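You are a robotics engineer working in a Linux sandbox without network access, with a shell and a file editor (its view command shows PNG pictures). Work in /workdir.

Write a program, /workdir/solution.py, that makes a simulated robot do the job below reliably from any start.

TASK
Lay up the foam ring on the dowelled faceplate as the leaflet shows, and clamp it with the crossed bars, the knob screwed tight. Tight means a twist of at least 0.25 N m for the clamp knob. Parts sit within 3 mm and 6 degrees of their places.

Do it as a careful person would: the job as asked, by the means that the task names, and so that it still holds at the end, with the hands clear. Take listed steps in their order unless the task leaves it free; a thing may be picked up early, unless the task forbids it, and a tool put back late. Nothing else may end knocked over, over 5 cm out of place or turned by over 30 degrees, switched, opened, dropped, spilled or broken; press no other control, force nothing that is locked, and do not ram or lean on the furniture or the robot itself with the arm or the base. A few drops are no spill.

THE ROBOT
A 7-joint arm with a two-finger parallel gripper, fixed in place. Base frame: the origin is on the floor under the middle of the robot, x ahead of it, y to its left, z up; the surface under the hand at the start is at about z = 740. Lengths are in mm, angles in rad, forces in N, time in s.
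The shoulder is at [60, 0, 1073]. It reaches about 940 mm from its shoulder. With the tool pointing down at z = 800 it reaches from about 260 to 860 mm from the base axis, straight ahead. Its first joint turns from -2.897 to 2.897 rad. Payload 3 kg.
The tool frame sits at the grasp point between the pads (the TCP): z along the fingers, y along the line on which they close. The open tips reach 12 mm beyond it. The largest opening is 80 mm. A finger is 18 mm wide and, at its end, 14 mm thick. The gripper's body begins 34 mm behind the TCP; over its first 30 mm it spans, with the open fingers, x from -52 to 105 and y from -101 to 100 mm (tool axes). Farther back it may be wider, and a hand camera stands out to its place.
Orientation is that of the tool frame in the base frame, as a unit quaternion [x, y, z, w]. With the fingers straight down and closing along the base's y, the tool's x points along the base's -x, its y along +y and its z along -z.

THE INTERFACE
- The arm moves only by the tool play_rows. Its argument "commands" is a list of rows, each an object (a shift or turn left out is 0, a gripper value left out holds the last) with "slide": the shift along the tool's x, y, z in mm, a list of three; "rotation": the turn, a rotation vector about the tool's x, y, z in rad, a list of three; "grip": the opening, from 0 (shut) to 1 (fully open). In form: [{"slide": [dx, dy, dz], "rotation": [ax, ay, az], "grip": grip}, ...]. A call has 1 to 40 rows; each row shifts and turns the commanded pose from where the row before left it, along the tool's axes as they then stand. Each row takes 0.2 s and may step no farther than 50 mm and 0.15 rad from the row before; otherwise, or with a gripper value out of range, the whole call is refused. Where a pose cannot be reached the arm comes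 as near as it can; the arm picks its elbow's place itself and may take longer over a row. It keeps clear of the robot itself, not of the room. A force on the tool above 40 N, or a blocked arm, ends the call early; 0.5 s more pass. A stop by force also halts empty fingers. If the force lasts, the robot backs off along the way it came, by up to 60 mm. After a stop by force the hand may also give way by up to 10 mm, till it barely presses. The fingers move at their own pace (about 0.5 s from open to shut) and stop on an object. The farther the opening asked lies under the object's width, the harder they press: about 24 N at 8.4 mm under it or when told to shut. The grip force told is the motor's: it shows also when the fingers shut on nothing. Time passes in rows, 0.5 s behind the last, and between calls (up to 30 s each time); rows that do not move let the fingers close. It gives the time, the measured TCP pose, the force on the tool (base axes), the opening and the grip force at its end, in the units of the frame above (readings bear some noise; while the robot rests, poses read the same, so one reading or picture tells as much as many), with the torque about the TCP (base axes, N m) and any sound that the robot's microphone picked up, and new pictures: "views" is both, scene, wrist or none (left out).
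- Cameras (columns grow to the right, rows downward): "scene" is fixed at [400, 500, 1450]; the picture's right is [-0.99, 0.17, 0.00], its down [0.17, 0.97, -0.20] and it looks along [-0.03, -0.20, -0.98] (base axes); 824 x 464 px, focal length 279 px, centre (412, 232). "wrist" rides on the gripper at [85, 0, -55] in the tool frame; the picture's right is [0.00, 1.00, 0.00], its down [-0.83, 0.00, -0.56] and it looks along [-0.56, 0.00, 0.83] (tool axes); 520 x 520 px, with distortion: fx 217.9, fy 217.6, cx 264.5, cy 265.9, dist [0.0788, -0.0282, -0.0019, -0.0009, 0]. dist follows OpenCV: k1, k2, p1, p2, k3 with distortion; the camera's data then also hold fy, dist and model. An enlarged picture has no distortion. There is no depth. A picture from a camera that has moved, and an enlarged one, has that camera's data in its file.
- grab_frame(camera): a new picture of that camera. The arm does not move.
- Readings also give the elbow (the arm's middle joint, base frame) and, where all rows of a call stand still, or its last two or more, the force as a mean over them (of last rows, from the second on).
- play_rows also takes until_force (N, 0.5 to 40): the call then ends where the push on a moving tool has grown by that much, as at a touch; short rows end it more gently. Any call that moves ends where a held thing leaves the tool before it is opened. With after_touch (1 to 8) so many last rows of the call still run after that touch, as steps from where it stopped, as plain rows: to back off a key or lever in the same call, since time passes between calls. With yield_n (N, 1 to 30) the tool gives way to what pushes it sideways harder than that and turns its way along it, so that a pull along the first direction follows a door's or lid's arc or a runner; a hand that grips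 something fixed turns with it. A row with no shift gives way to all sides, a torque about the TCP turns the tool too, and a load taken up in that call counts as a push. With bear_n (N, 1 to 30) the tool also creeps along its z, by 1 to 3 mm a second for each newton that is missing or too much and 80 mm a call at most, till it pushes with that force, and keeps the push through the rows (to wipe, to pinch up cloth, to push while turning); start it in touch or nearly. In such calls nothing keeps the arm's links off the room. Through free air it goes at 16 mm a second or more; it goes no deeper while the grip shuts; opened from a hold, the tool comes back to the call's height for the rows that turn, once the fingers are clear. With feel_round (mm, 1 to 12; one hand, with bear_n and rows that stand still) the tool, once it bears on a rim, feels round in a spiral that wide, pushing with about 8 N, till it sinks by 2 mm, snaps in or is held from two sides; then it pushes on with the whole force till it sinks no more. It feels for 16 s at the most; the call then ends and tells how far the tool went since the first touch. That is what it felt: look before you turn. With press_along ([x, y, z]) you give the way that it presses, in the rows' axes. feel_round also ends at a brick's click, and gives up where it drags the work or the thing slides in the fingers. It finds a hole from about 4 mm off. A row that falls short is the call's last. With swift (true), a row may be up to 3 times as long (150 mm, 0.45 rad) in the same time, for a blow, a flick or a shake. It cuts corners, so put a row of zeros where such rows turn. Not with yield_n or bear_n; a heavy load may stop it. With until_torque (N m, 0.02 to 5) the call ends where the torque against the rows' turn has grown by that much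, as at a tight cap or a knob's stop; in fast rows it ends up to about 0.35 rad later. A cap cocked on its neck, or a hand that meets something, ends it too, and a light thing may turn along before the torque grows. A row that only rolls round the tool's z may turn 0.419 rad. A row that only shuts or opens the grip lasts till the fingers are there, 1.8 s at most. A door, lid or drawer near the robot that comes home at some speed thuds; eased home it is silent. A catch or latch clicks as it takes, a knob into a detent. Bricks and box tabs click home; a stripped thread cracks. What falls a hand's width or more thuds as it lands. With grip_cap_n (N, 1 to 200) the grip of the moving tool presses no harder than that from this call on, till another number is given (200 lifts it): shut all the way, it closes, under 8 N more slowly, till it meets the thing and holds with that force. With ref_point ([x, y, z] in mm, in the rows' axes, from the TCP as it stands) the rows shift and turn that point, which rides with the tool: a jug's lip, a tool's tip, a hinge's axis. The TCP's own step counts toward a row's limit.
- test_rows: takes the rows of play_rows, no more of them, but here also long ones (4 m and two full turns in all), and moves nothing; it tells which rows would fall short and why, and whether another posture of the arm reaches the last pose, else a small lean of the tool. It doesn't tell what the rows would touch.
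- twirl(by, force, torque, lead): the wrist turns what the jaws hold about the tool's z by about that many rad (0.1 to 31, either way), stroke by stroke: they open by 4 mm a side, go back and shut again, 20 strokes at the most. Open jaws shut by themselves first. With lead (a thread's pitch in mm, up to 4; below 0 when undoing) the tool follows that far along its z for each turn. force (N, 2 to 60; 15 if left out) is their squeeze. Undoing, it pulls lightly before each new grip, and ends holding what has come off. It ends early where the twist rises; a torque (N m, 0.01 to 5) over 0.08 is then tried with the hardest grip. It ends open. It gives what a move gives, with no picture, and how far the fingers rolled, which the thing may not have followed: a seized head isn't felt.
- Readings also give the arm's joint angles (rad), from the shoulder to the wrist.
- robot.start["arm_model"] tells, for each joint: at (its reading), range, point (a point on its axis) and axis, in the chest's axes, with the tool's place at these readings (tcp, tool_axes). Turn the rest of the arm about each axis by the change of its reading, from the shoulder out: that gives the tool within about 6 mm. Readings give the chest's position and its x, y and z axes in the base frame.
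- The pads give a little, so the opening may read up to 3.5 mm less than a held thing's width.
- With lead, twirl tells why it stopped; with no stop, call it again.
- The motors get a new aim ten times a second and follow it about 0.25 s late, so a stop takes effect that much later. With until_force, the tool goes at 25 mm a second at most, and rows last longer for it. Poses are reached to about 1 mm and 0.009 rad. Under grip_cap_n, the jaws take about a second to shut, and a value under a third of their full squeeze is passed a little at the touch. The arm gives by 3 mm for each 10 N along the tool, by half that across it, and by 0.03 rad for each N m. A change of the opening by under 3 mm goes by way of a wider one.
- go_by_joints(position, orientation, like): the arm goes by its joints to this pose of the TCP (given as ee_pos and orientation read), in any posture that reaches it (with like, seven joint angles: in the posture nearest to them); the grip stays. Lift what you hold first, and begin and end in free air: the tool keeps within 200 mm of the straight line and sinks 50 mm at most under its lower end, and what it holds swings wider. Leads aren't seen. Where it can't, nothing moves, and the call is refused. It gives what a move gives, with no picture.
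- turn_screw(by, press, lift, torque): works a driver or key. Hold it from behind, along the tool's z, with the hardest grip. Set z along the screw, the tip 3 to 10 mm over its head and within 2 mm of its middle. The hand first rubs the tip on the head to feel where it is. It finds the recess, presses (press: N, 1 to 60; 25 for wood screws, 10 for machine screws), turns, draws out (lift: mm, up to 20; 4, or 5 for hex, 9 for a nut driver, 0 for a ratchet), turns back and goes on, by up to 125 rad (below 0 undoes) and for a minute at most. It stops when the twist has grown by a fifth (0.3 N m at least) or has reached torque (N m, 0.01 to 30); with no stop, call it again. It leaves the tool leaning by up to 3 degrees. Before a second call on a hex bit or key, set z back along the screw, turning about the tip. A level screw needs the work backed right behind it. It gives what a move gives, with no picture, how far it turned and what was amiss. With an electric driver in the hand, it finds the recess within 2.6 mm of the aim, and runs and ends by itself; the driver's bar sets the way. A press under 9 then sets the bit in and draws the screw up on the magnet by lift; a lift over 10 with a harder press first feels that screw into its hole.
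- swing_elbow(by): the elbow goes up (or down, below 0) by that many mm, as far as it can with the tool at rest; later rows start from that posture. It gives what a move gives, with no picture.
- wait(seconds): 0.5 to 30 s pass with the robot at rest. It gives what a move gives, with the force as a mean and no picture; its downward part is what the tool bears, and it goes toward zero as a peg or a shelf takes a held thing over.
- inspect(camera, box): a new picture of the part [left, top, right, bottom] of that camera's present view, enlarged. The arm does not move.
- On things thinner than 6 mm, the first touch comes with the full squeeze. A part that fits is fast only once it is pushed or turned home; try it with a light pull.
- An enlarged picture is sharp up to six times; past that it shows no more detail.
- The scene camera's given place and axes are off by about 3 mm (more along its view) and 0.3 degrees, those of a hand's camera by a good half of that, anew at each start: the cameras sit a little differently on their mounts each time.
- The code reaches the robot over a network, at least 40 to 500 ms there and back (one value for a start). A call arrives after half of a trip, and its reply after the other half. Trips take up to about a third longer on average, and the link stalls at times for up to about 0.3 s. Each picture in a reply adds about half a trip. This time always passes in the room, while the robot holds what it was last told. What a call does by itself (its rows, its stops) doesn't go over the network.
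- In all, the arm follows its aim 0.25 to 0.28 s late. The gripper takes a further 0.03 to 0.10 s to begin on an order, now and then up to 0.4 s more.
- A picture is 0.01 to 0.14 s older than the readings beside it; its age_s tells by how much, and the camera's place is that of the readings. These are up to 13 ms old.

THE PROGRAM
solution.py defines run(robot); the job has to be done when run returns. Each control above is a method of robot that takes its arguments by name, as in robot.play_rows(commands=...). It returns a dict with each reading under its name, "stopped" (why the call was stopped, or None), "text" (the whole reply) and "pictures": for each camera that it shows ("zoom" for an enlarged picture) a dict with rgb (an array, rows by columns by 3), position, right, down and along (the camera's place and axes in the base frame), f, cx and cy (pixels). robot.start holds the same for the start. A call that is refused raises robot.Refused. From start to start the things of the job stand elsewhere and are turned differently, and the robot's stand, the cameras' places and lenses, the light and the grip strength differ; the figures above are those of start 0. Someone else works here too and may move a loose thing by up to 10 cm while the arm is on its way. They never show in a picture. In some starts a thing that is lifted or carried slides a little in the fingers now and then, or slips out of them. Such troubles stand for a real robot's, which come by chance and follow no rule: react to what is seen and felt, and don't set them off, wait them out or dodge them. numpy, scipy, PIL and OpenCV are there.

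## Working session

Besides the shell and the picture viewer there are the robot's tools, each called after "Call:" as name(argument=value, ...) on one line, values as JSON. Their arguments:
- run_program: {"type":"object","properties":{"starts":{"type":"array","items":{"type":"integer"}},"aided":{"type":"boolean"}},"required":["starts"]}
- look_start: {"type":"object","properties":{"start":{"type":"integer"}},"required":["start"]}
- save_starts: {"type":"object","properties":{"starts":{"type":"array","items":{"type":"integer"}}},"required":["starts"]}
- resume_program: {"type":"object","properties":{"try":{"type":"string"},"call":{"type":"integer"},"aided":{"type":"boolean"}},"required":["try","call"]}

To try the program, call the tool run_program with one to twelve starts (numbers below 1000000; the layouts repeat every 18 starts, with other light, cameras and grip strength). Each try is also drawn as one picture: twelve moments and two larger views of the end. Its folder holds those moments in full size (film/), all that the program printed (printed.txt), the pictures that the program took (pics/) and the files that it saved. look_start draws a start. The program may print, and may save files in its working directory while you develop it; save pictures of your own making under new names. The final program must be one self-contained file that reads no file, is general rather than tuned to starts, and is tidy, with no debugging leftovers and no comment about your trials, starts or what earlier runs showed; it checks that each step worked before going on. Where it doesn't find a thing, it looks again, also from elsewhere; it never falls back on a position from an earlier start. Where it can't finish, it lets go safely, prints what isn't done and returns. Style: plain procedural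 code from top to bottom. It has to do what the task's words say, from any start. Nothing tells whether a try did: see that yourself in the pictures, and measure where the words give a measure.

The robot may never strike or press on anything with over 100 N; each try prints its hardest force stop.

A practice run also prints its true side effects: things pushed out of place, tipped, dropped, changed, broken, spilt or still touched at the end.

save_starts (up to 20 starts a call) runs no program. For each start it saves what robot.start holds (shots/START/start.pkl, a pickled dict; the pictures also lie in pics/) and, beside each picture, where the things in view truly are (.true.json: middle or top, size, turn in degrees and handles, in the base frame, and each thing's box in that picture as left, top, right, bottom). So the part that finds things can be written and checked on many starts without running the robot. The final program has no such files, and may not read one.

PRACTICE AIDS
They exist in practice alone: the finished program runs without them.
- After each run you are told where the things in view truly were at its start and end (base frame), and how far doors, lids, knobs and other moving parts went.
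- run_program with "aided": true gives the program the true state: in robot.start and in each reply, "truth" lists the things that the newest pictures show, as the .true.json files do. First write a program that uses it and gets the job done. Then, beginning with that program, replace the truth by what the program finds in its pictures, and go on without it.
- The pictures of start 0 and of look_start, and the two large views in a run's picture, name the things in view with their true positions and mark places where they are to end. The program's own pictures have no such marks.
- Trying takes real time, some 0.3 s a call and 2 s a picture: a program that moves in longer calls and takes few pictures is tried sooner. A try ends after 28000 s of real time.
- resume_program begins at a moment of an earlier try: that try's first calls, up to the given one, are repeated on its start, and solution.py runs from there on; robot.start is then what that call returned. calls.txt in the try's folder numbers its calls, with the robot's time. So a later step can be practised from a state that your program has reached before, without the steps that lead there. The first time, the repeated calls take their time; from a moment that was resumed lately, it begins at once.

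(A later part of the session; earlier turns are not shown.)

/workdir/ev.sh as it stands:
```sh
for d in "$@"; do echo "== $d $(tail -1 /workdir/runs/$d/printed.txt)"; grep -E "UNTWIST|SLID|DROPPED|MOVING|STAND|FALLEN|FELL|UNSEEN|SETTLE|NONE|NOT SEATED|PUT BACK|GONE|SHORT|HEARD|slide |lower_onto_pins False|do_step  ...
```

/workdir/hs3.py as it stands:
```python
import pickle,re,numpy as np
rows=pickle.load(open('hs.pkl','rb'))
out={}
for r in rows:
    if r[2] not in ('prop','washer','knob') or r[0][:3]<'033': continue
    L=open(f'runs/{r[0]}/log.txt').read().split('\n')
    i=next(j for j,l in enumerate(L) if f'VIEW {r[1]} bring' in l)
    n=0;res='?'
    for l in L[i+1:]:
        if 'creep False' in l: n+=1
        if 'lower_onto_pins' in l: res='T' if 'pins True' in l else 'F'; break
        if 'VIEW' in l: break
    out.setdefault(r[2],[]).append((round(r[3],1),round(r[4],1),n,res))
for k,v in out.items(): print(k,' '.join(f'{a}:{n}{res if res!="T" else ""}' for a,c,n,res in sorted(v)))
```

```bash
cd /workdir; cp -r src src_bak14; cp lib.py final_v4_candidate.py; for s in 162 163 164 165 166 167 168 169 170 171 172 173; do N=22 W=135 bash ev.sh 061_start$s | grep -v "UNTWIST\|FALLEN\|HEARD"; done
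```

```text
== 061_start162 cpu 15 views 84 placed 17
 277  404.2 look_closely GONE pink
 327  488.2 slide plain [-26.79 -64.67   0.  ] lean 0.40
== 061_start163 cpu 35 views 95 placed 17
  71  127.0 follow SHORT z 934.1 err [-0.7  -0.36  0.36] rot [ 6.13 -3.8   0.  ] F [0.4, -0.5, 0.2] | stopped in row 4: the held thing 
  76  137.4 seen_on_pins FELL False
 142  246.0 seen_on_seat UNSEEN
 145  252.5 seen_on_seat UNSEEN
 147  257.7 seen_on_seat UNSEEN
 147  257.7 is_seated NOT SEATED
 165  325.6 settle SETTLE True
 256  472.1 fit_held SLID pink shift [-0.08 -0.56 -0.03] turn [ 0.12 -0.61 -3.21] met 0.99
 368  638.3 follow SHORT z 929.0 err [ 0.19 -0.24  0.26] rot [ 2.3  -5.54  1.85] F [-0.5, -0.6, -0.5] | stopped in row 4: the held thin
 373  646.0 seen_on_pins FELL False
== 061_start164 cpu 15 views 85 placed 17
 122  202.5 fit_held SLID green shift [3.16 0.51 2.83] turn [-0.23 -0.6   4.32] met 0.99
 207  326.5 fit_held SLID cream shift [-0.23  0.29  4.12] turn [-0.18  0.11 -0.03] met 0.99
 298  460.0 slide pink [-70.   0.   0.] lean 0.40
 308  483.2 fit_held SLID pink shift [0.39 1.32 6.14] turn [0.05 0.06 0.67] met 0.93
 350  553.8 fit_held SLID blue shift [ 0.88  1.46 -0.69] turn [-0.09 -3.33 -0.48] met 0.69
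== 061_start165 cpu 23 views 87 placed 17
 168  303.6 follow SHORT z 811.2 err [  -1.      0.56 -122.44] rot [-5.12 -5.08 -0.01] F [0.1, 0.1, 0.0] | None
 175  318.1 follow SHORT z 814.8 err [ -0.01   2.44 -11.64] rot [ 0.  0. -0.] F [-0.6, 0.1, 0.3] | None
 175  318.1 put_back PUT BACK
 329  593.5 slide pink [-70.71 -70.71   0.  ] lean 0.60
== 061_start166 cpu 14 views 84 placed 17
 195  313.1 fit_held SLID cream shift [-0.28 -0.24  4.23] turn [ 0.   -0.89  0.11] met 1.00
 216  355.5 slide cream [-70.71 -70.71   0.  ] lean 0.60
== 061_start167 cpu 25 views 94 placed 17
  72  130.2 follow SHORT z 935.7 err [ 44.64 324.84  45.2 ] rot [  -0.6    -3.5  2195.01] F [0.8, -0.1, 1.8] | stopped in row 3: the he
  77  139.6 seen_on_pins FELL False
  93  172.9 fit_held SLID green shift [-0.66  0.99  4.39] turn [-0.49 -0.1  -0.76] met 0.93
 330  527.9 fit_held SLID plain shift [1.31 0.51 0.03] turn [ 0.38 -2.78 -0.04] met 0.85
 402  642.6 put_back PUT BACK
== 061_start168 cpu 39 views 110 placed 17
  30   59.1 follow SHORT z 986.4 err [  92.7  -161.11    9.4 ] rot [   1.94    0.67 -779.93] F [-0.5, 0.8, 3.0] | stopped in row 1: the
  35   65.4 seen_on_pins FELL False
 141  241.1 fit_held SLID green shift [-0.41 -0.82  2.76] turn [-0.47 -2.83  1.65] met 1.00
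 204  335.9 follow SHORT z 932.2 err [ 3.13  2.63 -1.74] rot [4.06 4.85 0.01] F [0.1, -0.6, -0.4] | stopped in row 4: the held thing le
 209  342.7 seen_on_pins FELL False
 243  398.4 seen_on_seat UNSEEN
 246  405.6 seen_on_seat UNSEEN
 248  410.7 seen_on_seat UNSEEN
 248  410.7 is_seated NOT SEATED
 262  447.7 seen_on_seat UNSEEN
 265  452.1 seen_on_seat UNSEEN
 267  457.4 seen_on_seat UNSEEN
 267  457.4 is_seated NOT SEATED
 279  494.0 settle SETTLE True
 421  712.8 follow SHORT z 929.2 err [-1.28 -2.35  0.26] rot [0.55 5.97 0.01] F [0.2, -0.3, 0.1] | stopped in row 4: the held thing lef
 428  724.5 seen_on_pins FELL False
== 061_start169 cpu 21 views 86 placed 17
 120  201.0 look_closely GONE green
 129  224.8 slide green [19.8 19.8  0. ] lean 0.20
 334  551.9 slide plain [-31.82 -31.82   0.  ] lean 0.40
== 061_start170 cpu 17 views 90 placed 17
 319  561.2 slide plain [-38.27 -92.39   0.  ] lean 0.60
 328  592.6 slide plain [-38.27 -92.39   0.  ] lean 0.60
 337  622.2 slide plain [-26.79 -64.67   0.  ] lean 0.60
 346  652.4 slide plain [-49.5 -49.5   0. ] lean 0.40
 355  681.2 slide plain [-17.22 -41.57   0.  ] lean 0.40
== 061_start171 cpu 65 views 106 placed 17
  57   99.8 fit_held SLID green shift [-0.84 -0.22  0.55] turn [-0.05  1.15  4.39] met 0.99
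 193  291.8 fit_held SLID cream shift [0.04 1.12 3.47] turn [0.2  0.11 0.61] met 1.00
 283  409.2 follow SHORT z 932.2 err [-3.55 -0.56 -1.08] rot [ 3.26 -7.3  -0.02] F [0.2, -0.3, 0.3] | stopped in row 4: the held thing 
 288  415.7 seen_on_pins FELL False
 301  476.2 look_closely GONE pink
 311  496.7 fit_held SLID pink shift [-0.59  0.05  3.07] turn [-0.12  0.08 -0.04] met 0.96
 336  536.8 fit_held SLID pink shift [ 0.17 -1.03  4.02] turn [ 0.62  0.06 -0.34] met 1.00
 360  566.8 follow SHORT z 928.7 err [-199.4   303.61    1.8 ] rot [   -5.4      4.6  -1504.61] F [2.9, -1.6, 2.3] | stopped in row 3: 
 365  574.1 seen_on_pins FELL False
 398  646.0 fit_held SLID plain shift [0.85 0.61 0.49] turn [ 0.14 -3.56 -0.24] met 0.80
 411  668.0 slide blue [-92.39  38.27   0.  ] lean 0.60
 420  688.1 slide blue [-64.67 -26.79   0.  ] lean 0.60
 429  714.0 slide blue [-45.   0.   0.] lean 0.20
 439  731.5 fit_held SLID blue shift [ 0.02 -0.15  0.39] turn [-0.5  -2.65 -0.18] met 0.74
== 061_start172 cpu 40 views 98 placed 17
  56  124.7 fit_held SLID green shift [-1.91 -1.79  4.38] turn [-0.08  0.16 -2.53] met 0.92
 109  207.1 seen_on_seat UNSEEN
 112  212.0 seen_on_seat UNSEEN
 114  217.8 seen_on_seat UNSEEN
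 114  217.8 is_seated NOT SEATED
 132  290.9 settle SETTLE True
 220  438.1 look_closely GONE cream
 228  458.7 follow SHORT z 933.4 err [-1.19  1.14 -0.92] rot [-3.64 -1.66  0.  ] F [-0.1, 0.9, -0.9] | stopped in row 4: the held thing
 233  466.5 seen_on_pins FELL False
 269  530.7 fit_held SLID pink shift [ 0.79 -0.09  3.75] turn [-0.27 -0.07  0.09] met 0.99
 309  593.1 follow SHORT z 935.2 err [-406.46  315.81   45.1 ] rot [  -2.5     2.54 2301.73] F [-0.5, -0.4, 1.1] | stopped in row 1: th
 314  601.6 seen_on_pins FELL False
== 061_start173 cpu 25 views 98 placed 17
  49   91.8 look_closely GONE green
  60  112.3 fit_held SLID green shift [-3.39 -0.68  0.51] turn [-0.21  0.15  0.18] met 0.85
 342  514.2 slide plain [-64.67 -26.79   0.  ] lean 0.40
 351  539.3 slide plain [-41.57 -17.22   0.  ] lean 0.40
 360  564.8 slide plain [-41.57  17.22   0.  ] lean 0.40
 369  589.3 slide plain [-28.   0.   0.] lean 0.20
 378  613.8 slide plain [-25.87  10.72   0.  ] lean 0.20
 466  743.7 put_back PUT BACK
```

```bash
cd /workdir; awk '$1>=158 && $1<=186' runs/061_start165/log.txt | cut -c1-260; echo; awk '$1>=388 && $1<=403' runs/061_start167/log.txt | cut -c1-200; echo;  awk '$1>=448 && $1<=467' runs/061_start173/log.txt | cut -c1-200
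```

```text
 158  283.5 VIEW 34 seen_on_seat
 158  283.5   fit plate_in_place plate met 0.93 [0.01 0.06 0.  ] [0.   0.   0.07] at [369.18 310.08 761.14]
 158  283.5   fit seen_on_seat cream met 0.91 [ 0.78 -1.12  0.17] [-0.38 -0.22  0.08] at [291.06 311.08 811.31]
 158  283.5 do_step cream True ==========
 161  290.7 VIEW 35 look_closely
 161  290.7   fit look_closely cream met 0.98 [-0.34  0.48  0.  ] [ 0.    0.   -0.02] at [315.15 134.04 765.14]
 162  293.2 creep True z 784.6 err [-0.2  -0.17  0.46] rot [-3.93 -0.77 -0.88] F [-0.2, 0.5, 0.0]
 163  295.4 creep True z 766.2 err [0.4  1.03 1.06] rot [ 3.54  2.73 -0.88] F [-1.1, -1.1, -0.3]
 164  296.8 creep True z 761.4 err [ 0.8   0.53 -0.74] rot [ 3.54  2.73 -0.88] F [-0.7, 0.4, 0.0]
 165  298.1 set_grip 0.0 -> 43.2
 166  298.1 VIEW 36 first_hold
 166  298.1   fit first_hold cream met 0.98 [ 0.48 -0.02 -0.  ] [-0.    0.    0.14] at [315.05 133.88 765.15]
 166  298.1   fit fit_held cream met 0.98 [ 0.   -0.06  0.01] [-0.28  0.17 -0.13] at [314.99 133.87 765.16]
 166  298.1 first_hold misjudged [-0.06 -0.01 -0.01]
 166  298.1 pick cream True lean 0.00 turn 3.08 r 309
 168  301.3 WAIT [337.9, 134.0, 811.2] [337.9, 134.2, 811.2] [2.351, -0.052, -2.004, 2.985, -0.344, 0.141, -2.843] [2.351, -0.052, -2.005, 2.983, -0.344, 0.14, -2.843]
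 168  303.6 follow SHORT z 811.2 err [  -1.      0.56 -122.44] rot [-5.12 -5.08 -0.01] F [0.1, 0.1, 0.0] | None
 170  307.7 creep True z 768.3 err [-1.4 -1.1 -1.1] rot [ 1.96  0.4  -3.83] F [0.4, -0.6, -0.2]
 171  310.5 creep False z 761.4 err [-1.9 -2.1  4. ] rot [ 0.38 -1.96  0.09] F [-1.3, -0.1, 0.0]
 172  311.7 set_grip 50.5 -> 50.1
 175  315.9 WAIT [337.5, 134.5, 814.9] [337.4, 134.5, 814.8] [2.407, 0.007, -1.936, 2.997, 0.086, 0.143, -3.138] [2.407, 0.007, -1.936, 2.997, 0.084, 0.143, -3.136]
 175  318.1 follow SHORT z 814.8 err [ -0.01   2.44 -11.64] rot [ 0.  0. -0.] F [-0.6, 0.1, 0.3] | None
 175  318.1 put_back PUT BACK
 178  328.1 UNTWIST False [2.859, 0.686, -2.241, 2.948, 0.757, 0.82, -3.611] -> [0.422, -0.311, 0.024, 2.347, 0.014, 1.105, -0.016] None
 180  330.9 VIEW 37 look_over
 182  334.0 VIEW 38 look_over
 182  334.0 find_parts FALLEN cream [(array([313.12, 132.31, 765.14]), 0.0, 1.0), (array([524.33,  37.34, 765.14]), 0.0, 0.93)]
 182  334.0 update_parts missing [] n 11
 184  344.1 VIEW 39 look_over
 184  344.1 update_parts missing [] n 11
 186  348.7 VIEW 40 look_closely
 186  348.7   fit look_closely cream met 1.00 [-0.16  0.45  0.  ] [0.   0.   0.03] at [313.37 132.5  765.14]

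 388  617.7 creep True z 783.7 err [-0.72 -0.18 -0.96] rot [-0.72 -3.94 -0.71] F [0.5, 1.1, -0.3]
 389  619.7 creep True z 765.6 err [-0.22 -0.18 -0.06] rot [-0.72 -3.94 -0.71] F [0.3, -0.6, 0.4]
 390  620.8 creep True z 761.7 err [-0.92  0.42 -0.96] rot [-2.13 10.55  1.62] F [0.8, 0.6, -0.8]
 391  622.3 set_grip 0.0 -> 43.0
 392  622.3 VIEW 84 first_hold
 392  622.3   fit first_hold knob met 0.79 [ 0.3  -0.49  0.  ] [-0. -0. -0.] at [633.54 165.49 768.66]
 392  622.3 first_hold misjudged [0. 0. 0.]
 392  622.3 pick knob True lean 0.00 turn 2.50 r 597
 395  628.2 VIEW 85 bring_onto_pins
 395  628.2   fit fit_held knob met 0.92 [-0.83  1.   -0.46] [-0.44 -0.67 -0.  ] at [470.44 209.96 937.4 ]
 395  628.2   fit plate_in_place plate met 0.82 [-0.08  0.07  0.  ] [0.   0.   0.06] at [470.08 209.7  761.66]
 398  636.4 creep True z 768.5 err [-0.32 -1.63 -0.82] rot [-2.3   2.21  7.84] F [-0.7, 0.3, -0.4]
 399  639.1 creep False z 761.9 err [-0.12 -1.43  4.58] rot [-2.4   2.25 -2.36] F [-0.1, 0.1, -0.5]
 400  640.4 set_grip 52.0 -> 51.7
 402  642.6 put_back PUT BACK

 449  716.6 VIEW 86 seen_on_seat
 449  716.6   fit plate_in_place plate met 0.77 [-0.1   0.08  0.  ] [ 0.    0.   -0.02] at [ 480.42 -111.71  761.61]
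 449  716.6   fit seen_on_seat washer met 0.79 [ 0.8  -0.01  0.4 ] [ 0.33 -0.18 -0.  ] at [ 480.99 -111.25  867.01]
 449  716.6 do_step washer True ==========
 451  720.0 VIEW 87 look_closely
 451  720.0   fit look_closely knob met 0.18 [-0.42  1.51  0.  ] [ 0.   -0.    2.24] at [ 602.67 -286.69  740.61]
 451  720.0   fit look_closely knob met 0.19 [1.04 3.24 0.  ] [ 0.    0.   -1.87] at [ 595.51 -280.71  768.61]
 451  720.0   fit look_closely knob met 0.22 [ 4.43 -6.86 -4.33] [15.1  11.82 -0.05] at [ 608.41 -280.88  744.93]
 451  720.0   fit look_closely knob met 0.92 [-0.15 -1.05  0.  ] [0.   0.   5.45] at [ 604.7  -275.71  768.61]
 452  721.8 creep True z 784.5 err [-1.6  -0.49 -0.11] rot [-3.78  6.14 -4.14] F [0.0, 0.7, 0.1]
 453  723.8 creep True z 765.1 err [-0.9  -0.39 -0.51] rot [-4.07 -1.86  1.86] F [-0.5, 0.1, -0.3]
 454  724.8 creep True z 762.9 err [-1.   -0.59  0.29] rot [-4.07 -1.86  1.86] F [0.1, -0.8, -0.1]
 455  726.3 set_grip 0.0 -> 43.1
 456  726.3 VIEW 88 first_hold
 456  726.3   fit first_hold knob met 0.76 [1.2  0.93 0.  ] [-0.  0. -0.] at [ 605.92 -275.67  768.6 ]
 456  726.3 first_hold misjudged [0. 0. 0.]
 456  726.3 pick knob True lean 0.00 turn 0.40 r 611
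 459  731.0 VIEW 89 bring_onto_pins
 459  731.0   fit fit_held knob met 0.95 [ 2.03  0.01 -0.53] [ 0.38  0.95 -0.01] at [ 482.33 -111.86  935.27]
 459  731.0   fit plate_in_place plate met 0.82 [0.02 0.06 0.  ] [0.   0.   0.05] at [ 480.49 -111.8   761.61]
 462  737.7 creep True z 769.2 err [ 0.04 -0.4  -1.68] rot [ 3.2   0.19 -2.14] F [-0.6, -0.4, 0.5]
 463  740.2 creep False z 762.8 err [-0.96  0.2   3.92] rot [ 3.2   0.19 -2.14] F [-0.2, 0.0, 1.3]
 464  741.5 set_grip 52.0 -> 52.5
 466  743.7 put_back PUT BACK
```

```bash
cd /workdir; for s in 170 173 171; do grep -E "look_closely (plain|blue)|slide " runs/061_start$s/log.txt | cut -c1-170; done; sed -i "s/r\[0\]\[:3\]<'033'/r[0][:3]<'061'/" hs3.py; python3 hs.py >/dev/null; python3 hs3.py
```

```text
 312  538.3   fit look_closely plain met 0.23 [-2.14  0.    2.01] [ 0.   -2.14 -0.  ] at [459.19 797.84 757.6 ]
 312  538.3   fit look_closely plain met 0.32 [ 2.94 15.54  6.28] [  4.16   2.55 -15.78] at [457.97 804.67 773.13]
 312  538.3   fit look_closely plain met 0.74 [-0.32  0.32  0.  ] [ 0.    0.   -0.14] at [454.84 786.84 740.6 ]
 312  538.3   fit look_closely plain met 0.78 [ 0.63 -0.06  1.4 ] [-0.67 -1.33 -0.18] at [454.21 786.92 739.19]
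 312  538.3   fit look_closely plain met 0.23 [ 3.8   0.   -1.56] [0.   1.81 0.  ] at [448.9 779.2 757.6]
 312  538.3   fit look_closely plain met 0.38 [ 8.25 -5.98 -2.74] [-2.63 -3.84 11.57] at [441.59 783.92 763.58]
 312  538.3   fit look_closely plain met 0.98 [-0.19 -0.4   0.  ] [0.   0.   0.15] at [454.73 786.94 760.6 ]
 319  561.2 slide plain [-38.27 -92.39   0.  ] lean 0.60
 321  570.0   fit look_closely plain met 0.38 [0.04 0.   4.08] [ 0.   -0.09 -0.  ] at [456.32 798.45 757.6 ]
 321  570.0   fit look_closely plain met 0.51 [ 0.86 -1.49  3.13] [ 5.19  0.44 -3.94] at [456.13 801.69 756.1 ]
 321  570.0   fit look_closely plain met 0.80 [-0.13  0.13  0.  ] [ 0.    0.   -0.01] at [453.64 784.76 740.6 ]
 321  570.0   fit look_closely plain met 0.78 [-0.4   0.08  0.08] [-0.56  0.64  0.09] at [454.06 784.75 740.52]
 321  570.0   fit look_closely plain met 0.33 [ 1.31  0.   -4.09] [0.   0.05 0.  ] at [450.99 779.14 757.6 ]
 321  570.0   fit look_closely plain met 0.56 [-0.54  0.99 -4.72] [-0.02 -1.16  8.24] at [452.49 783.65 756.61]
 321  570.0   fit look_closely plain met 0.98 [ 0.02 -0.16  0.  ] [0.   0.   0.03] at [453.5  784.82 760.6 ]
 328  592.6 slide plain [-38.27 -92.39   0.  ] lean 0.60
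 330  601.5   fit look_closely plain met 0.36 [0.21 0.   3.92] [-0.  -0.1 -0. ] at [451.2  789.08 757.6 ]
 330  601.5   fit look_closely plain met 0.56 [ 0.61 -1.15  3.18] [ 4.9   0.36 -3.25] at [451.22 792.32 756.44]
 330  601.5   fit look_closely plain met 0.80 [-0.2 -0.1  0. ] [ 0.    0.   -0.02] at [448.94 775.24 740.6 ]
 330  601.5   fit look_closely plain met 0.81 [-0.42  0.07  0.09] [-0.57  0.62  0.1 ] at [449.37 775.23 740.5 ]
 330  601.5   fit look_closely plain met 0.38 [-0.48  0.   -3.95] [-0.    0.08  0.  ] at [448.09 769.34 757.6 ]
 330  601.5   fit look_closely plain met 0.59 [ 0.96  3.42 -4.42] [-0.44 -1.05  7.31] at [447.99 773.86 754.18]
 330  601.5   fit look_closely plain met 0.98 [-0.    0.05  0.  ] [0.   0.   0.01] at [448.76 775.33 760.6 ]
 337  622.2 slide plain [-26.79 -64.67   0.  ] lean 0.60
 339  631.2   fit look_closely plain met 0.53 [1.79 0.   0.51] [ 0.  -0.1 -0. ] at [444.32 777.99 757.6 ]
 339  631.2   fit look_closely plain met 0.47 [0.89 2.99 1.4 ] [ 1.57  0.06 -0.05] at [443.69 779.52 760.58]
 339  631.2   fit look_closely plain met 0.81 [-0.1  -0.46  0.  ] [-0.   -0.    0.04] at [444.23 766.85 740.6 ]
 339  631.2   fit look_closely plain met 0.81 [ 0.49 -0.07  0.7 ] [-0.43 -0.77 -0.23] at [443.73 766.87 739.9 ]
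 339  631.2   fit look_closely plain met 0.45 [ 6.02  0.   -0.54] [-0.    0.09  0.  ] at [436.61 759.09 757.6 ]
 339  631.2   fit look_closely plain met 0.47 [ 1.66 -3.52 -1.38] [ 1.64 -0.21  0.46] at [435.22 760.74 761.12]
 339  631.2   fit look_closely plain met 1.00 [0.01 0.43 0.  ] [ 0.    0.   -0.03] at [444.12 766.91 760.6 ]
 346  652.4 slide plain [-49.5 -49.5   0. ] lean 0.40
 348  661.1   fit look_closely plain met 0.47 [-0.23  0.    0.6 ] [ 0.   -0.02 -0.  ] at [433.44 769.35 757.6 ]
 348  661.1   fit look_closely plain met 0.47 [-0.37 10.53  5.06] [ 6.59 -0.17  0.52] at [434.47 774.31 768.12]
 348  661.1   fit look_closely plain met 0.79 [-0.46 -0.37  0.  ] [ 0. -0.  0.] at [432.22 758.44 740.6 ]
 348  661.1   fit look_closely plain met 0.81 [-2.12 -0.   -0.33] [0.25 2.38 0.68] at [434.32 758.16 740.93]
 348  661.1   fit look_closely plain met 0.43 [-1.42  0.   -0.61] [ 0.   -0.02 -0.  ] at [431.99 749.37 757.6 ]
 348  661.1   fit look_closely plain met 0.39 [  2.56 -12.02  -4.86] [ 6.15  0.1  -0.18] at [430.09 754.52 769.61]
 348  661.1   fit look_closely plain met 0.96 [-0.44  0.35  0.  ] [ 0.  0. -0.] at [432.21 758.47 760.6 ]
 355  681.2 slide plain [-17.22 -41.57   0.  ] lean 0.40
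 357  687.8   fit look_closely plain met 0.51 [-19.35   0.    -4.43] [-0.   -0.03 -0.  ] at [438.5  734.31 757.6 ]
 357  687.8   fit look_closely plain met 0.39 [0.15 5.96 0.2 ] [ 3.29 -2.31 17.2 ] at [438.36 734.52 763.56]
 357  687.8   fit look_closely plain met 0.78 [-1.08  0.06  0.  ] [-0.    0.   -0.04] at [419.85 730.27 740.6 ]
 357  687.8   fit look_closely plain met 0.78 [-0.23 -0.03  1.73] [-0.14  1.34  0.11] at [420.07 730.22 738.87]
 357  687.8   fit look_closely plain met 0.11 [ 0.05  0.   -0.63] [-0.   -4.75 -0.  ] at [417.98 720.96 757.6 ]
 357  687.8   fit look_closely plain met 0.38 [ -9.21 -13.65   0.72] [  6.49   1.2  -16.06] at [427.19 720.27 771.25]
 357  687.8   fit look_closely plain met 0.99 [-0.62  0.04  0.  ] [ 0.    0.   -0.01] at [419.39 730.21 760.6 ]
 380  728.4   fit look_closely blue met 0.41 [ 0.02  0.   -3.47] [0.   0.44 0.  ] at [ 466.06 -210.64  757.6 ]
 380  728.4   fit look_closely blue met 0.57 [-16.03  22.6    1.08] [11.21 -0.08  1.11] at [ 474.13 -224.54  780.19]
 380  728.4   fit look_closely blue met 0.57 [3.96 0.14 0.  ] [ 0.    0.   -0.05] at [ 458.59 -209.89  740.6 ]
 380  728.4   fit look_closely blue met 0.68 [0.32 0.06 1.86] [-0.25 -0.91 -0.01] at [ 458.5  -209.57  738.73]
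 380  728.4   fit look_closely blue met 0.23 [-0.03  0.    0.7 ] [0.   4.69 0.  ] at [ 450.57 -218.2   757.6 ]
 380  728.4   fit look_closely blue met 0.43 [ -6.94 -14.07  -4.43] [-13.12  -0.94 -13.88] at [ 457.21 -223.08  771.66]
 380  728.4   fit look_closely blue met 0.94 [-0.08 -0.15  0.  ] [0.   0.   0.01] at [ 460.36 -213.52  760.6 ]
 335  494.9   fit look_closely plain met 0.34 [0.48 0.   1.33] [-0.    0.08  0.  ] at [902.16 160.59 757.61]
 335  494.9   fit look_closely plain met 0.41 [ 0.04 12.89  5.25] [ 5.07  0.1  -0.21] at [907.16 162.19 770.5 ]
 335  494.9   fit look_closely plain met 0.78 [-0.18  0.1   0.  ] [-0.    0.   -0.15] at [891.63 156.64 740.61]
 335  494.9   fit look_closely plain met 0.78 [ 0.03 -0.04  0.59] [-0.43 -0.19 -0.04] at [891.59 156.65 740.02]
 335  494.9   fit look_closely plain met 0.34 [ 3.33  0.   -1.29] [-0.   -0.08 -0.  ] at [882.18 157.37 757.61]
 335  494.9   fit look_closely plain met 0.40 [  0.96 -11.19  -4.05] [ 3.78 -0.14  0.24] at [885.76 159.5  768.8 ]
 335  494.9   fit look_closely plain met 1.00 [-0.3  -0.15  0.  ] [0.   0.   0.15] at [891.72 156.53 760.61]
 342  514.2 slide plain [-64.67 -26.79   0.  ] lean 0.40
 344  522.1   fit look_closely plain met 0.38 [-1.33  0.    1.04] [-0.    0.08  0.  ] at [894.19 155.33 757.61]
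 344  522.1   fit look_closely plain met 0.37 [-0.97  4.11  1.88] [ 2.   -0.06  0.1 ] at [896.28 154.98 761.72]
 344  522.1   fit look_closely plain met 0.74 [0.22 0.21 0.  ] [ 0.    0.   -0.06] at [883.4  153.5  740.61]
 344  522.1   fit look_closely plain met 0.69 [ 0.58  0.31 -0.47] [-0.7  -0.8  -0.22] at [883.51 154.14 741.07]
 344  522.1   fit look_closely plain met 0.37 [ 1.21  0.   -1.05] [ 0.   -0.07 -0.  ] at [874.38 151.64 757.61]
 344  522.1   fit look_closely plain met 0.36 [ -3.49 -12.86  -5.06] [ 5.71  0.06 -0.16] at [880.26 149.87 770.47]
 344  522.1   fit look_closely plain met 0.94 [ 0.11 -0.23  0.  ] [0.   0.   0.06] at [883.45 153.4  760.61]
 351  539.3 slide plain [-41.57 -17.22   0.  ] lean 0.40
 353  547.2   fit look_closely plain met 0.38 [0.07 0.   0.89] [0.   0.04 0.  ] at [882.06 153.55 757.61]
 353  547.2   fit look_closely plain met 0.42 [-2.35  5.2   2.31] [ 2.27 -0.03  0.17] at [885.01 152.07 762.81]
 353  547.2   fit look_closely plain met 0.77 [ 0.01 -0.04  0.  ] [ 0.    0.   -0.03] at [871.73 149.96 740.61]
 353  547.2   fit look_closely plain met 0.77 [-0.06  0.14  0.27] [-0.71  0.19  0.05] at [871.89 149.95 740.34]
 353  547.2   fit look_closely plain met 0.41 [-2.31  0.   -0.9 ] [ 0.   -0.03 -0.  ] at [863.91 144.84 757.61]
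 353  547.2   fit look_closely plain met 0.41 [-1.71 -3.21 -1.25] [ 1.1   0.08 -0.26] at [865.65 143.62 760.82]
 353  547.2   fit look_closely plain met 0.93 [-0.07 -0.01  0.  ] [0.   0.   0.03] at [871.81 149.9  760.61]
 360  564.8 slide plain [-41.57  17.22   0.  ] lean 0.40
 362  572.7   fit look_closely plain met 0.33 [-1.94  0.    3.01] [-0.    0.33  0.  ] at [860.   163.51 757.61]
 362  572.7   fit look_closely plain met 0.41 [-1.02  2.94  0.48] [14.79 -0.15 -0.14] at [860.77 162.69 760.55]
 362  572.7   fit look_closely plain met 0.73 [-0.22 -0.27  0.  ] [-0.    0.   -0.12] at [846.84 161.06 740.61]
 362  572.7   fit look_closely plain met 0.72 [-0.14  0.1   0.19] [-0.48  0.2   0.08] at [846.97 160.96 740.42]
 362  572.7   fit look_closely plain met 0.22 [-3.62  0.    0.78] [-0.    1.32  0.  ] at [837.88 154.61 757.61]
 362  572.7   fit look_closely plain met 0.50 [-1.1   3.57  1.6 ] [ 9.55 -1.28 -0.16] at [836.66 153.1  754.04]
 362  572.7   fit look_closely plain met 0.91 [-0.32  0.2   0.  ] [0.   0.   0.13] at [846.94 160.99 760.61]
 369  589.3 slide plain [-28.   0.   0.] lean 0.20
 371  597.2   fit look_closely plain met 0.19 [-0.09  0.   -1.25] [-0.   -1.12 -0.  ] at [844.48 164.01 757.61]
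 371  597.2   fit look_closely plain met 0.36 [ 1.02 -2.41  0.7 ] [10.32 -0.6   4.58] at [844.88 165.18 755.2 ]
 371  597.2   fit look_closely plain met 0.76 [-0.19 -0.18 -0.  ] [ 0.    0.   -0.08] at [835.95 161.37 740.61]
 371  597.2   fit look_closely plain met 0.75 [ 0.42  0.35 -0.29] [-0.41 -0.5  -0.28] at [836.16 161.88 740.9 ]
 371  597.2   fit look_closely plain met 0.21 [-3.91  0.    0.53] [0.   1.41 0.  ] at [827.08 154.86 757.61]
 371  597.2   fit look_closely plain met 0.43 [0.04 3.33 1.7 ] [10.7  -1.43 -0.07] at [825.43 154.46 754.28]
 371  597.2   fit look_closely plain met 0.91 [-0.31  0.11  0.  ] [0.   0.   0.11] at [836.04 161.28 760.61]
 378  613.8 slide plain [-25.87  10.72   0.  ] lean 0.20
 381  621.2   fit look_closely plain met 0.18 [-30.88   0.    -2.53] [ 0.   -4.69 -0.  ] at [839.59 139.18 757.61]
 381  621.2   fit look_closely plain met 0.31 [-10.48   7.02   0.14] [ 2.    2.18 15.38] at [841.7  128.92 764.63]
 381  621.2   fit look_closely plain met 0.75 [ 0.21 -0.01 -0.  ] [ 0.    0.   -0.09] at [824.06 167.14 740.61]
 381  621.2   fit look_closely plain met 0.78 [-2.67 -0.09  0.89] [0.2  1.74 0.05] at [824.7  164.54 739.71]
 381  621.2   fit look_closely plain met 0.40 [-13.71   0.     3.6 ] [-0.   -0.64 -0.  ] at [814.69 150.08 757.61]
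 381  621.2   fit look_closely plain met 0.46 [  6.98 -11.46   1.03] [  8.17   2.22 -16.13] at [811.76 156.5  769.07]
 381  621.2   fit look_closely plain met 1.00 [-0.13  0.01  0.  ] [0.   0.   0.12] at [824.15 166.81 760.61]
 401  652.6   fit look_closely blue met 0.44 [-2.27  0.   -2.7 ] [0.   0.37 0.  ] at [ 134.51 -481.43  757.61]
 401  652.6   fit look_closely blue met 0.57 [-16.99  21.59   0.84] [10.48 -0.22  2.64] at [ 119.33 -489.1   779.2 ]
 401  652.6   fit look_closely blue met 0.49 [3.69 1.12 0.  ] [ 0.   -0.    0.07] at [ 137.49 -473.37  740.61]
 401  652.6   fit look_closely blue met 0.66 [ 0.58 -0.14  2.34] [ 0.06 -0.74 -0.04] at [ 137.97 -473.01  738.27]
 401  652.6   fit look_closely blue met 0.44 [-6.23  0.    2.72] [-0.   -0.38 -0.  ] at [ 122.86 -464.66  757.61]
 401  652.6   fit look_closely blue met 0.32 [-5.74 -3.89 -3.47] [ -9.39   5.19 -20.17] at [ 119.02 -470.17  761.5 ]
 401  652.6   fit look_closely blue met 0.87 [-0.29 -0.96  0.  ] [ 0.    0.   -0.18] at [ 133.78 -474.83  760.61]
 353  557.2   fit look_closely plain met 0.41 [-15.33   0.     4.31] [-0.    0.03  0.  ] at [220.09 614.4  756.78]
 353  557.2   fit look_closely plain met 0.61 [8.33 9.95 0.93] [-8.04  1.62 21.46] at [226.95 619.23 766.73]
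 353  557.2   fit look_closely plain met 0.75 [ 0.06 -0.35  0.  ] [-0.    0.   -0.03] at [221.9  635.58 739.78]
 353  557.2   fit look_closely plain met 0.72 [-2.62  0.06  1.23] [0.01 1.98 0.13] at [219.98 633.8  738.55]
 353  557.2   fit look_closely plain met 0.22 [ 0.16  0.   -1.4 ] [-0. -5. -0.] at [216.51 641.82 756.78]
 353  557.2   fit look_closely plain met 0.39 [ -7.85 -12.58   2.34] [ 12.47  -0.92 -21.99] at [209.41 637.73 769.37]
 353  557.2   fit look_closely plain met 1.00 [-0.11  0.35  0.  ] [0.   0.   0.07] at [221.77 635.46 759.78]
 373  592.6   fit look_closely plain met 0.33 [6.54 0.   0.48] [-0.   -3.79 -0.  ] at [325.   708.86 756.78]
 373  592.6   fit look_closely plain met 0.24 [-0.09 -5.58  3.59] [11.62 -1.37 -6.58] at [321.83 710.54 762.37]
 373  592.6   fit look_closely plain met 0.70 [0.86 0.29 0.  ] [ 0.    0.   -0.03] at [330.42 698.52 759.78]
 373  592.6   fit look_closely plain met 0.69 [2.48 0.74 4.33] [-1.6   3.62 -0.36] at [331.16 701.01 764.11]
 373  592.6   fit look_closely plain met 0.29 [1.09 0.   3.35] [-0.   -1.56 -0.  ] at [341.95 691.24 756.78]
 373  592.6   fit look_closely plain met 0.63 [2.52 5.59 2.66] [ -6.46   0.18 -24.97] at [345.58 691.8  762.37]
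 373  592.6   fit look_closely plain met 0.37 [-1.41 -0.14  0.  ] [-0.   -0.    1.67] at [335.79 707.11 715.78]
 373  592.6   fit look_closely plain met 0.37 [-1.1   5.41 -5.28] [-15.37  -4.5   -0.45] at [339.6  703.11 721.07]
 373  592.6   fit look_closely plain met 0.42 [-1.35 -0.39  0.  ] [-0.   -0.    1.19] at [333.44 703.77 723.78]
 373  592.6   fit look_closely plain met 0.43 [-1.06 -0.58 -3.18] [-0.31 -4.28 -2.12] at [332.36 703.22 726.97]
 373  592.6   fit look_closely plain met 0.43 [ 1.09 -0.29  0.  ] [ 0.   -0.    0.38] at [332.7  702.23 731.78]
 373  592.6   fit look_closely plain met 0.94 [-4.38  0.25 -7.56] [-0.35  0.28 -0.35] at [330.48 698.45 739.35]
 373  592.6   fit look_closely plain met 0.51 [ 0.52 -0.64  0.  ] [-0.    0.   -0.95] at [327.77 694.9  747.78]
 373  592.6   fit look_closely plain met 0.94 [4.45 0.41 8.41] [-0.36  0.26  0.99] at [330.49 698.45 739.37]
 373  592.6   fit look_closely plain met 0.35 [ 0.78 -0.15  0.  ] [-0.    0.   -1.72] at [326.16 691.34 755.78]
 373  592.6   fit look_closely plain met 0.63 [ 5.17 -0.14 10.78] [ 0.27 -1.76  1.01] at [328.74 695.82 745.01]
 373  592.6   fit look_closely plain met 0.33 [1.   0.88 0.  ] [-0.    0.   -1.39] at [324.97 687.43 763.78]
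 373  592.6   fit look_closely plain met 0.67 [ 8.51  4.5  17.48] [-18.6   -1.56   1.1 ] at [333.28 692.29 746.3 ]
 373  592.6   fit look_closely plain met 0.70 [3.83 0.36 0.  ] [ 0.    0.   -0.04] at [330.42 698.52 759.78]
 373  592.6   fit look_closely plain met 0.69 [2.48 0.75 4.33] [-1.6   3.62 -0.36] at [331.16 701.01 764.11]
 373  592.6   fit look_closely plain met 0.94 [ 0.81 -0.31  0.  ] [-0.   -0.    0.02] at [330.36 698.5  739.78]
 373  592.6   fit look_closely plain met 0.94 [0.03 0.13 0.43] [-0.36  0.27  0.01] at [330.49 698.45 739.35]
 390  634.3   fit look_closely plain met 0.30 [-15.26   0.     1.71] [ 0.   -1.56 -0.  ] at [264.52 604.03 756.78]
 390  634.3   fit look_closely plain met 0.43 [-2.01 13.5   1.83] [-7.91  3.34 14.89] at [265.56 601.52 770.29]
 390  634.3   fit look_closely plain met 0.81 [-0.15 -0.39  0.  ] [ 0.    0.   -0.26] at [257.74 622.17 739.78]
 390  634.3   fit look_closely plain met 0.74 [-2.23  0.02  1.51] [-0.14  1.94  0.09] at [257.07 620.04 738.27]
 390  634.3   fit look_closely plain met 0.25 [ 0.09  0.   -1.99] [ 0.   -1.94 -0.  ] at [250.58 624.77 756.78]
 390  634.3   fit look_closely plain met 0.39 [-22.43 -20.15   4.77] [ 9.46 -0.08 -7.03] at [239.72 604.57 776.94]
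 390  634.3   fit look_closely plain met 1.00 [-0.19  0.49  0.  ] [0.  0.  0.2] at [257.62 622.16 759.78]
 411  668.0   fit look_closely blue met 0.35 [-8.25  0.    3.76] [0.   0.23 0.  ] at [935.09 -37.19 756.78]
 411  668.0   fit look_closely blue met 0.56 [-6.08 -6.72  4.33] [-1.43  0.38 -2.79] at [937.49 -44.25 750.07]
 411  668.0   fit look_closely blue met 0.33 [-0.33 -1.15  0.  ] [-0.   -0.    0.74] at [923.12 -25.28 739.78]
 411  668.0   fit look_closely blue met 0.47 [ 1.73 -3.16  8.29] [ 7.08  0.86 -0.75] at [920.64 -22.67 731.49]
 411  668.0   fit look_closely blue met 0.29 [-2.7   0.   -3.65] [ 0.   -0.23 -0.  ] at [917.45 -26.04 756.78]
 411  668.0   fit look_closely blue met 0.57 [ 0.21  1.26 -2.12] [ 8.36  0.39 -5.17] at [919.55 -26.44 755.52]
 411  668.0   fit look_closely blue met 0.46 [-2.99 -0.15  0.  ] [0.   0.   0.09] at [923.6  -28.21 759.78]
 411  668.0   fit look_closely blue met 0.62 [ 1.69  0.91 -3.34] [-1.57  0.52  0.21] at [923.21 -26.33 756.44]
 411  668.0 slide blue [-92.39  38.27   0.  ] lean 0.60
 413  669.7   fit look_closely blue met 0.35 [-7.19 -0.15  3.17] [-0.    0.01  0.  ] at [934.01 -37.14 753.53]
 413  669.7   fit look_closely blue met 0.37 [-2.44 -0.53  5.14] [ 1.88  0.72 -4.72] at [938.26 -40.95 753.16]
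 413  669.7   fit look_closely blue met 0.54 [ 1.29 -0.11 -0.01] [ 0. -0.  0.] at [923.95 -25.4  736.45]
 413  669.7   fit look_closely blue met 0.46 [ 1.25 -3.6   4.31] [7.18 1.08 0.19] at [920.96 -23.25 732.03]
 413  669.7   fit look_closely blue met 0.27 [-1.05  0.1  -3.32] [0. 0. 0.] at [916.75 -25.59 752.98]
 413  669.7   fit look_closely blue met 0.56 [ 0.11  0.73 -2.33] [ 9.74  0.01 -0.26] at [919.03 -26.17 752.31]
 413  669.7   fit look_closely blue met 0.30 [5.7  0.87 0.08] [-0.   -0.01  0.2 ] at [919.48 -15.29 732.44]
 413  669.7   fit look_closely blue met 0.52 [-10.46  -5.47  18.27] [3.92 2.61 0.74] at [921.34 -26.57 750.95]
 413  669.7   fit look_closely blue met 0.46 [0.89 2.08 0.07] [-0.   -0.    0.02] at [918.46 -21.34 740.44]
 413  669.7   fit look_closely blue met 0.64 [-9.74 -5.68 13.66] [1.92 0.7  0.24] at [920.8  -32.06 754.34]
 413  669.7   fit look_closely blue met 0.48 [-3.92  0.13 -0.03] [-0.01 -0.02  0.67] at [920.46 -28.27 748.44]
 413  669.7   fit look_closely blue met 0.69 [-4.93 -1.43  5.26] [ 3.64 -0.51 -0.75] at [920.35 -33.32 753.78]
 413  669.7   fit look_closely blue met 0.65 [-6.95  1.05 -0.04] [-0.   -0.    0.01] at [921.73 -34.47 764.44]
 413  669.7   fit look_closely blue met 0.82 [-3.25  0.62 -5.1 ] [ 0.17 -0.31 -0.11] at [920.33 -37.49 759.36]
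 413  669.7   fit look_closely blue met 0.54 [-1.08  1.9   0.04] [ 0.    0.   -0.05] at [924.1  -30.37 772.44]
 413  669.7   fit look_closely blue met 0.68 [ 0.86  1.54 -9.68] [0.04 7.29 1.19] at [923.1  -29.27 762.72]
 413  669.7   fit look_closely blue met 0.47 [4.85 2.72 0.12] [ 0.    0.   -0.07] at [926.51 -26.23 780.44]
 413  669.7   fit look_closely blue met 0.58 [ -2.26   1.58 -11.97] [-5.07  5.    1.06] at [924.63 -28.15 768.46]
 413  669.7   fit look_closely blue met 0.45 [-1.62  0.19  0.  ] [ 0.    0.   -0.17] at [923.35 -28.68 759.78]
 413  669.7   fit look_closely blue met 0.60 [ 2.28  0.94 -3.21] [-1.96 -0.14  0.02] at [923.11 -26.22 756.57]
 413  669.7   fit look_closely blue met 0.60 [-0.24  0.11  0.  ] [-0.   -0.    0.03] at [923.04 -26.52 756.44]
 413  669.7   fit look_closely blue met 0.61 [0.35 0.02 0.08] [-0.39 -0.65 -0.19] at [923.12 -26.19 756.52]
 420  688.1 slide blue [-64.67 -26.79   0.  ] lean 0.60
 422  696.2   fit look_closely blue met 0.23 [-3.08  0.   -0.61] [ 0.   -1.79 -0.  ] at [887.24 -66.29 756.78]
 422  696.2   fit look_closely blue met 0.31 [ 4.28 -1.29  0.6 ] [ 0.71 -1.37  1.23] at [889.41 -62.55 755.49]
 422  696.2   fit look_closely blue met 0.61 [ 0.05 -0.81  0.  ] [ 0.    0.   -0.11] at [878.76 -59.82 739.78]
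 422  696.2   fit look_closely blue met 0.72 [ 0.73 -0.11  0.5 ] [-0.26 -0.38 -0.16] at [878.91 -59.1  739.29]
 422  696.2   fit look_closely blue met 0.23 [0.86 0.   0.93] [0.   1.67 0.  ] at [869.55 -55.56 756.78]
 422  696.2   fit look_closely blue met 0.32 [-0.34 -3.74 -3.19] [ 6.09  1.02 -0.8 ] at [872.39 -57.07 760.52]
 422  696.2   fit look_closely blue met 0.77 [0.03 0.75 0.  ] [0.  0.  0.1] at [878.81 -59.87 759.78]
 422  696.2   fit look_closely blue met 0.91 [ 0.16  0.33 -0.73] [-0.47 -0.19 -0.08] at [878.56 -59.6  759.06]
 429  714.0 slide blue [-45.   0.   0.] lean 0.20
 431  718.8   fit look_closely blue met 0.16 [-0.09  0.    1.01] [0.   4.01 0.  ] at [852.59 -65.14 756.78]
 431  718.8   fit look_closely blue met 0.52 [-12.97  13.62  -5.88] [14.56 -4.21  0.52] at [842.5  -75.19 770.4 ]
 431  718.8   fit look_closely blue met 0.53 [-0.55 -0.08 -0.  ] [ 0.   -0.    0.19] at [842.32 -60.92 739.78]
 431  718.8   fit look_closely blue met 0.62 [ 2.17 -0.03  1.24] [-0.11  0.01 -0.06] at [843.2  -58.94 738.55]
 431  718.8   fit look_closely blue met 0.37 [0.08 0.   3.46] [0.   0.14 0.  ] at [830.43 -54.75 756.78]
 431  718.8   fit look_closely blue met 0.50 [-13.45 -13.76  -7.2 ] [-13.33   0.27  -0.47] at [831.3  -69.98 770.54]
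 431  718.8   fit look_closely blue met 0.85 [-0.46  0.12  0.  ] [ 0.    0.   -0.21] at [842.32 -60.82 759.78]
 431  718.8   fit look_closely blue met 0.89 [ 0.91  0.02 -1.  ] [-0.12 -0.18  0.04] at [842.69 -59.99 758.78]
prop -0.9:0 -0.8:0 -0.2:0 -0.1:0 0.0:1 0.2:0 0.5:0 0.7:2 0.9:1 1.1:0 1.1:0 1.2:0
washer -0.8:0 -0.7:0 -0.3:0 -0.1:0 0.1:0 0.1:0 0.3:0 0.5:0 0.5:0 0.6:1 0.8:0 1.5:0
knob -0.7:1? -0.6:1 -0.6:1 -0.4:1 -0.3:2 -0.2:1 0.3:1 0.4:1 0.9:1 1.0:1 1.0:1 1.1:2 1.2:1? 1.2:2
```

```bash
cd /workdir && ls && wc -l src/* && cat mk.sh
```

```text
b1.py
b2.py
ba.py
cal14.npy
devlib.py
e1.py
ev.sh
expo.py
expo2.py
farcases.pkl
final_v1.py
final_v2.py
final_v3.py
final_v4_candidate.py
h1.py
h2.py
h3.py
h4.py
h5.py
h6.py
h7.py
h8.py
h9.py
hook_126.py
hook_bars.py
hook_edge.py
hook_far.py
hook_hang.py
hook_hang2.py
hook_knob.py
hook_meas.py
hook_slide.py
hs.pkl
hs.py
hs2.py
hs3.py
layouts.pkl
layouts.py
lib.py
lib_old.py
lint.py
m1.py
m2.py
m3.py
mk.sh
mkdrop.sh
mkfirst.sh
mkres.sh
mkset.py
mont.py
off.py
pics
q1.py
q2.py
r156.py
rep.py
resume.py
resumev.py
runs
shots
show.py
simplan.py
snip1.py
snip2.py
snip3.py
solution.py
src
src_bak1
src_bak10
src_bak11
src_bak12
src_bak13
src_bak14
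src_bak2
src_bak3
src_bak4
src_bak5
src_bak6
src_bak7
src_bak8
src_bak9
start0
subs.py
t1.py
t10.py
t11.py
t12.py
t2.py
t3.py
t4.py
t5.py
t6.py
t7.py
t8.py
t9.py
tile.py
truth.py
vw.py
  378 src/a_kit.py
  119 src/b_arm.py
  409 src/c_vision.py
  147 src/d_plate.py
  156 src/debug.py
  315 src/e_plan.py
  516 src/f_act.py
   12 src/run_survey.py
 2052 total
cd /workdir/src; cat a_kit.py b_arm.py c_vision.py d_plate.py e_plan.py > ../lib.py
[ -f f_act.py ] && cat f_act.py >> ../lib.py
cat ../lib.py debug.py > ../solution.py
```

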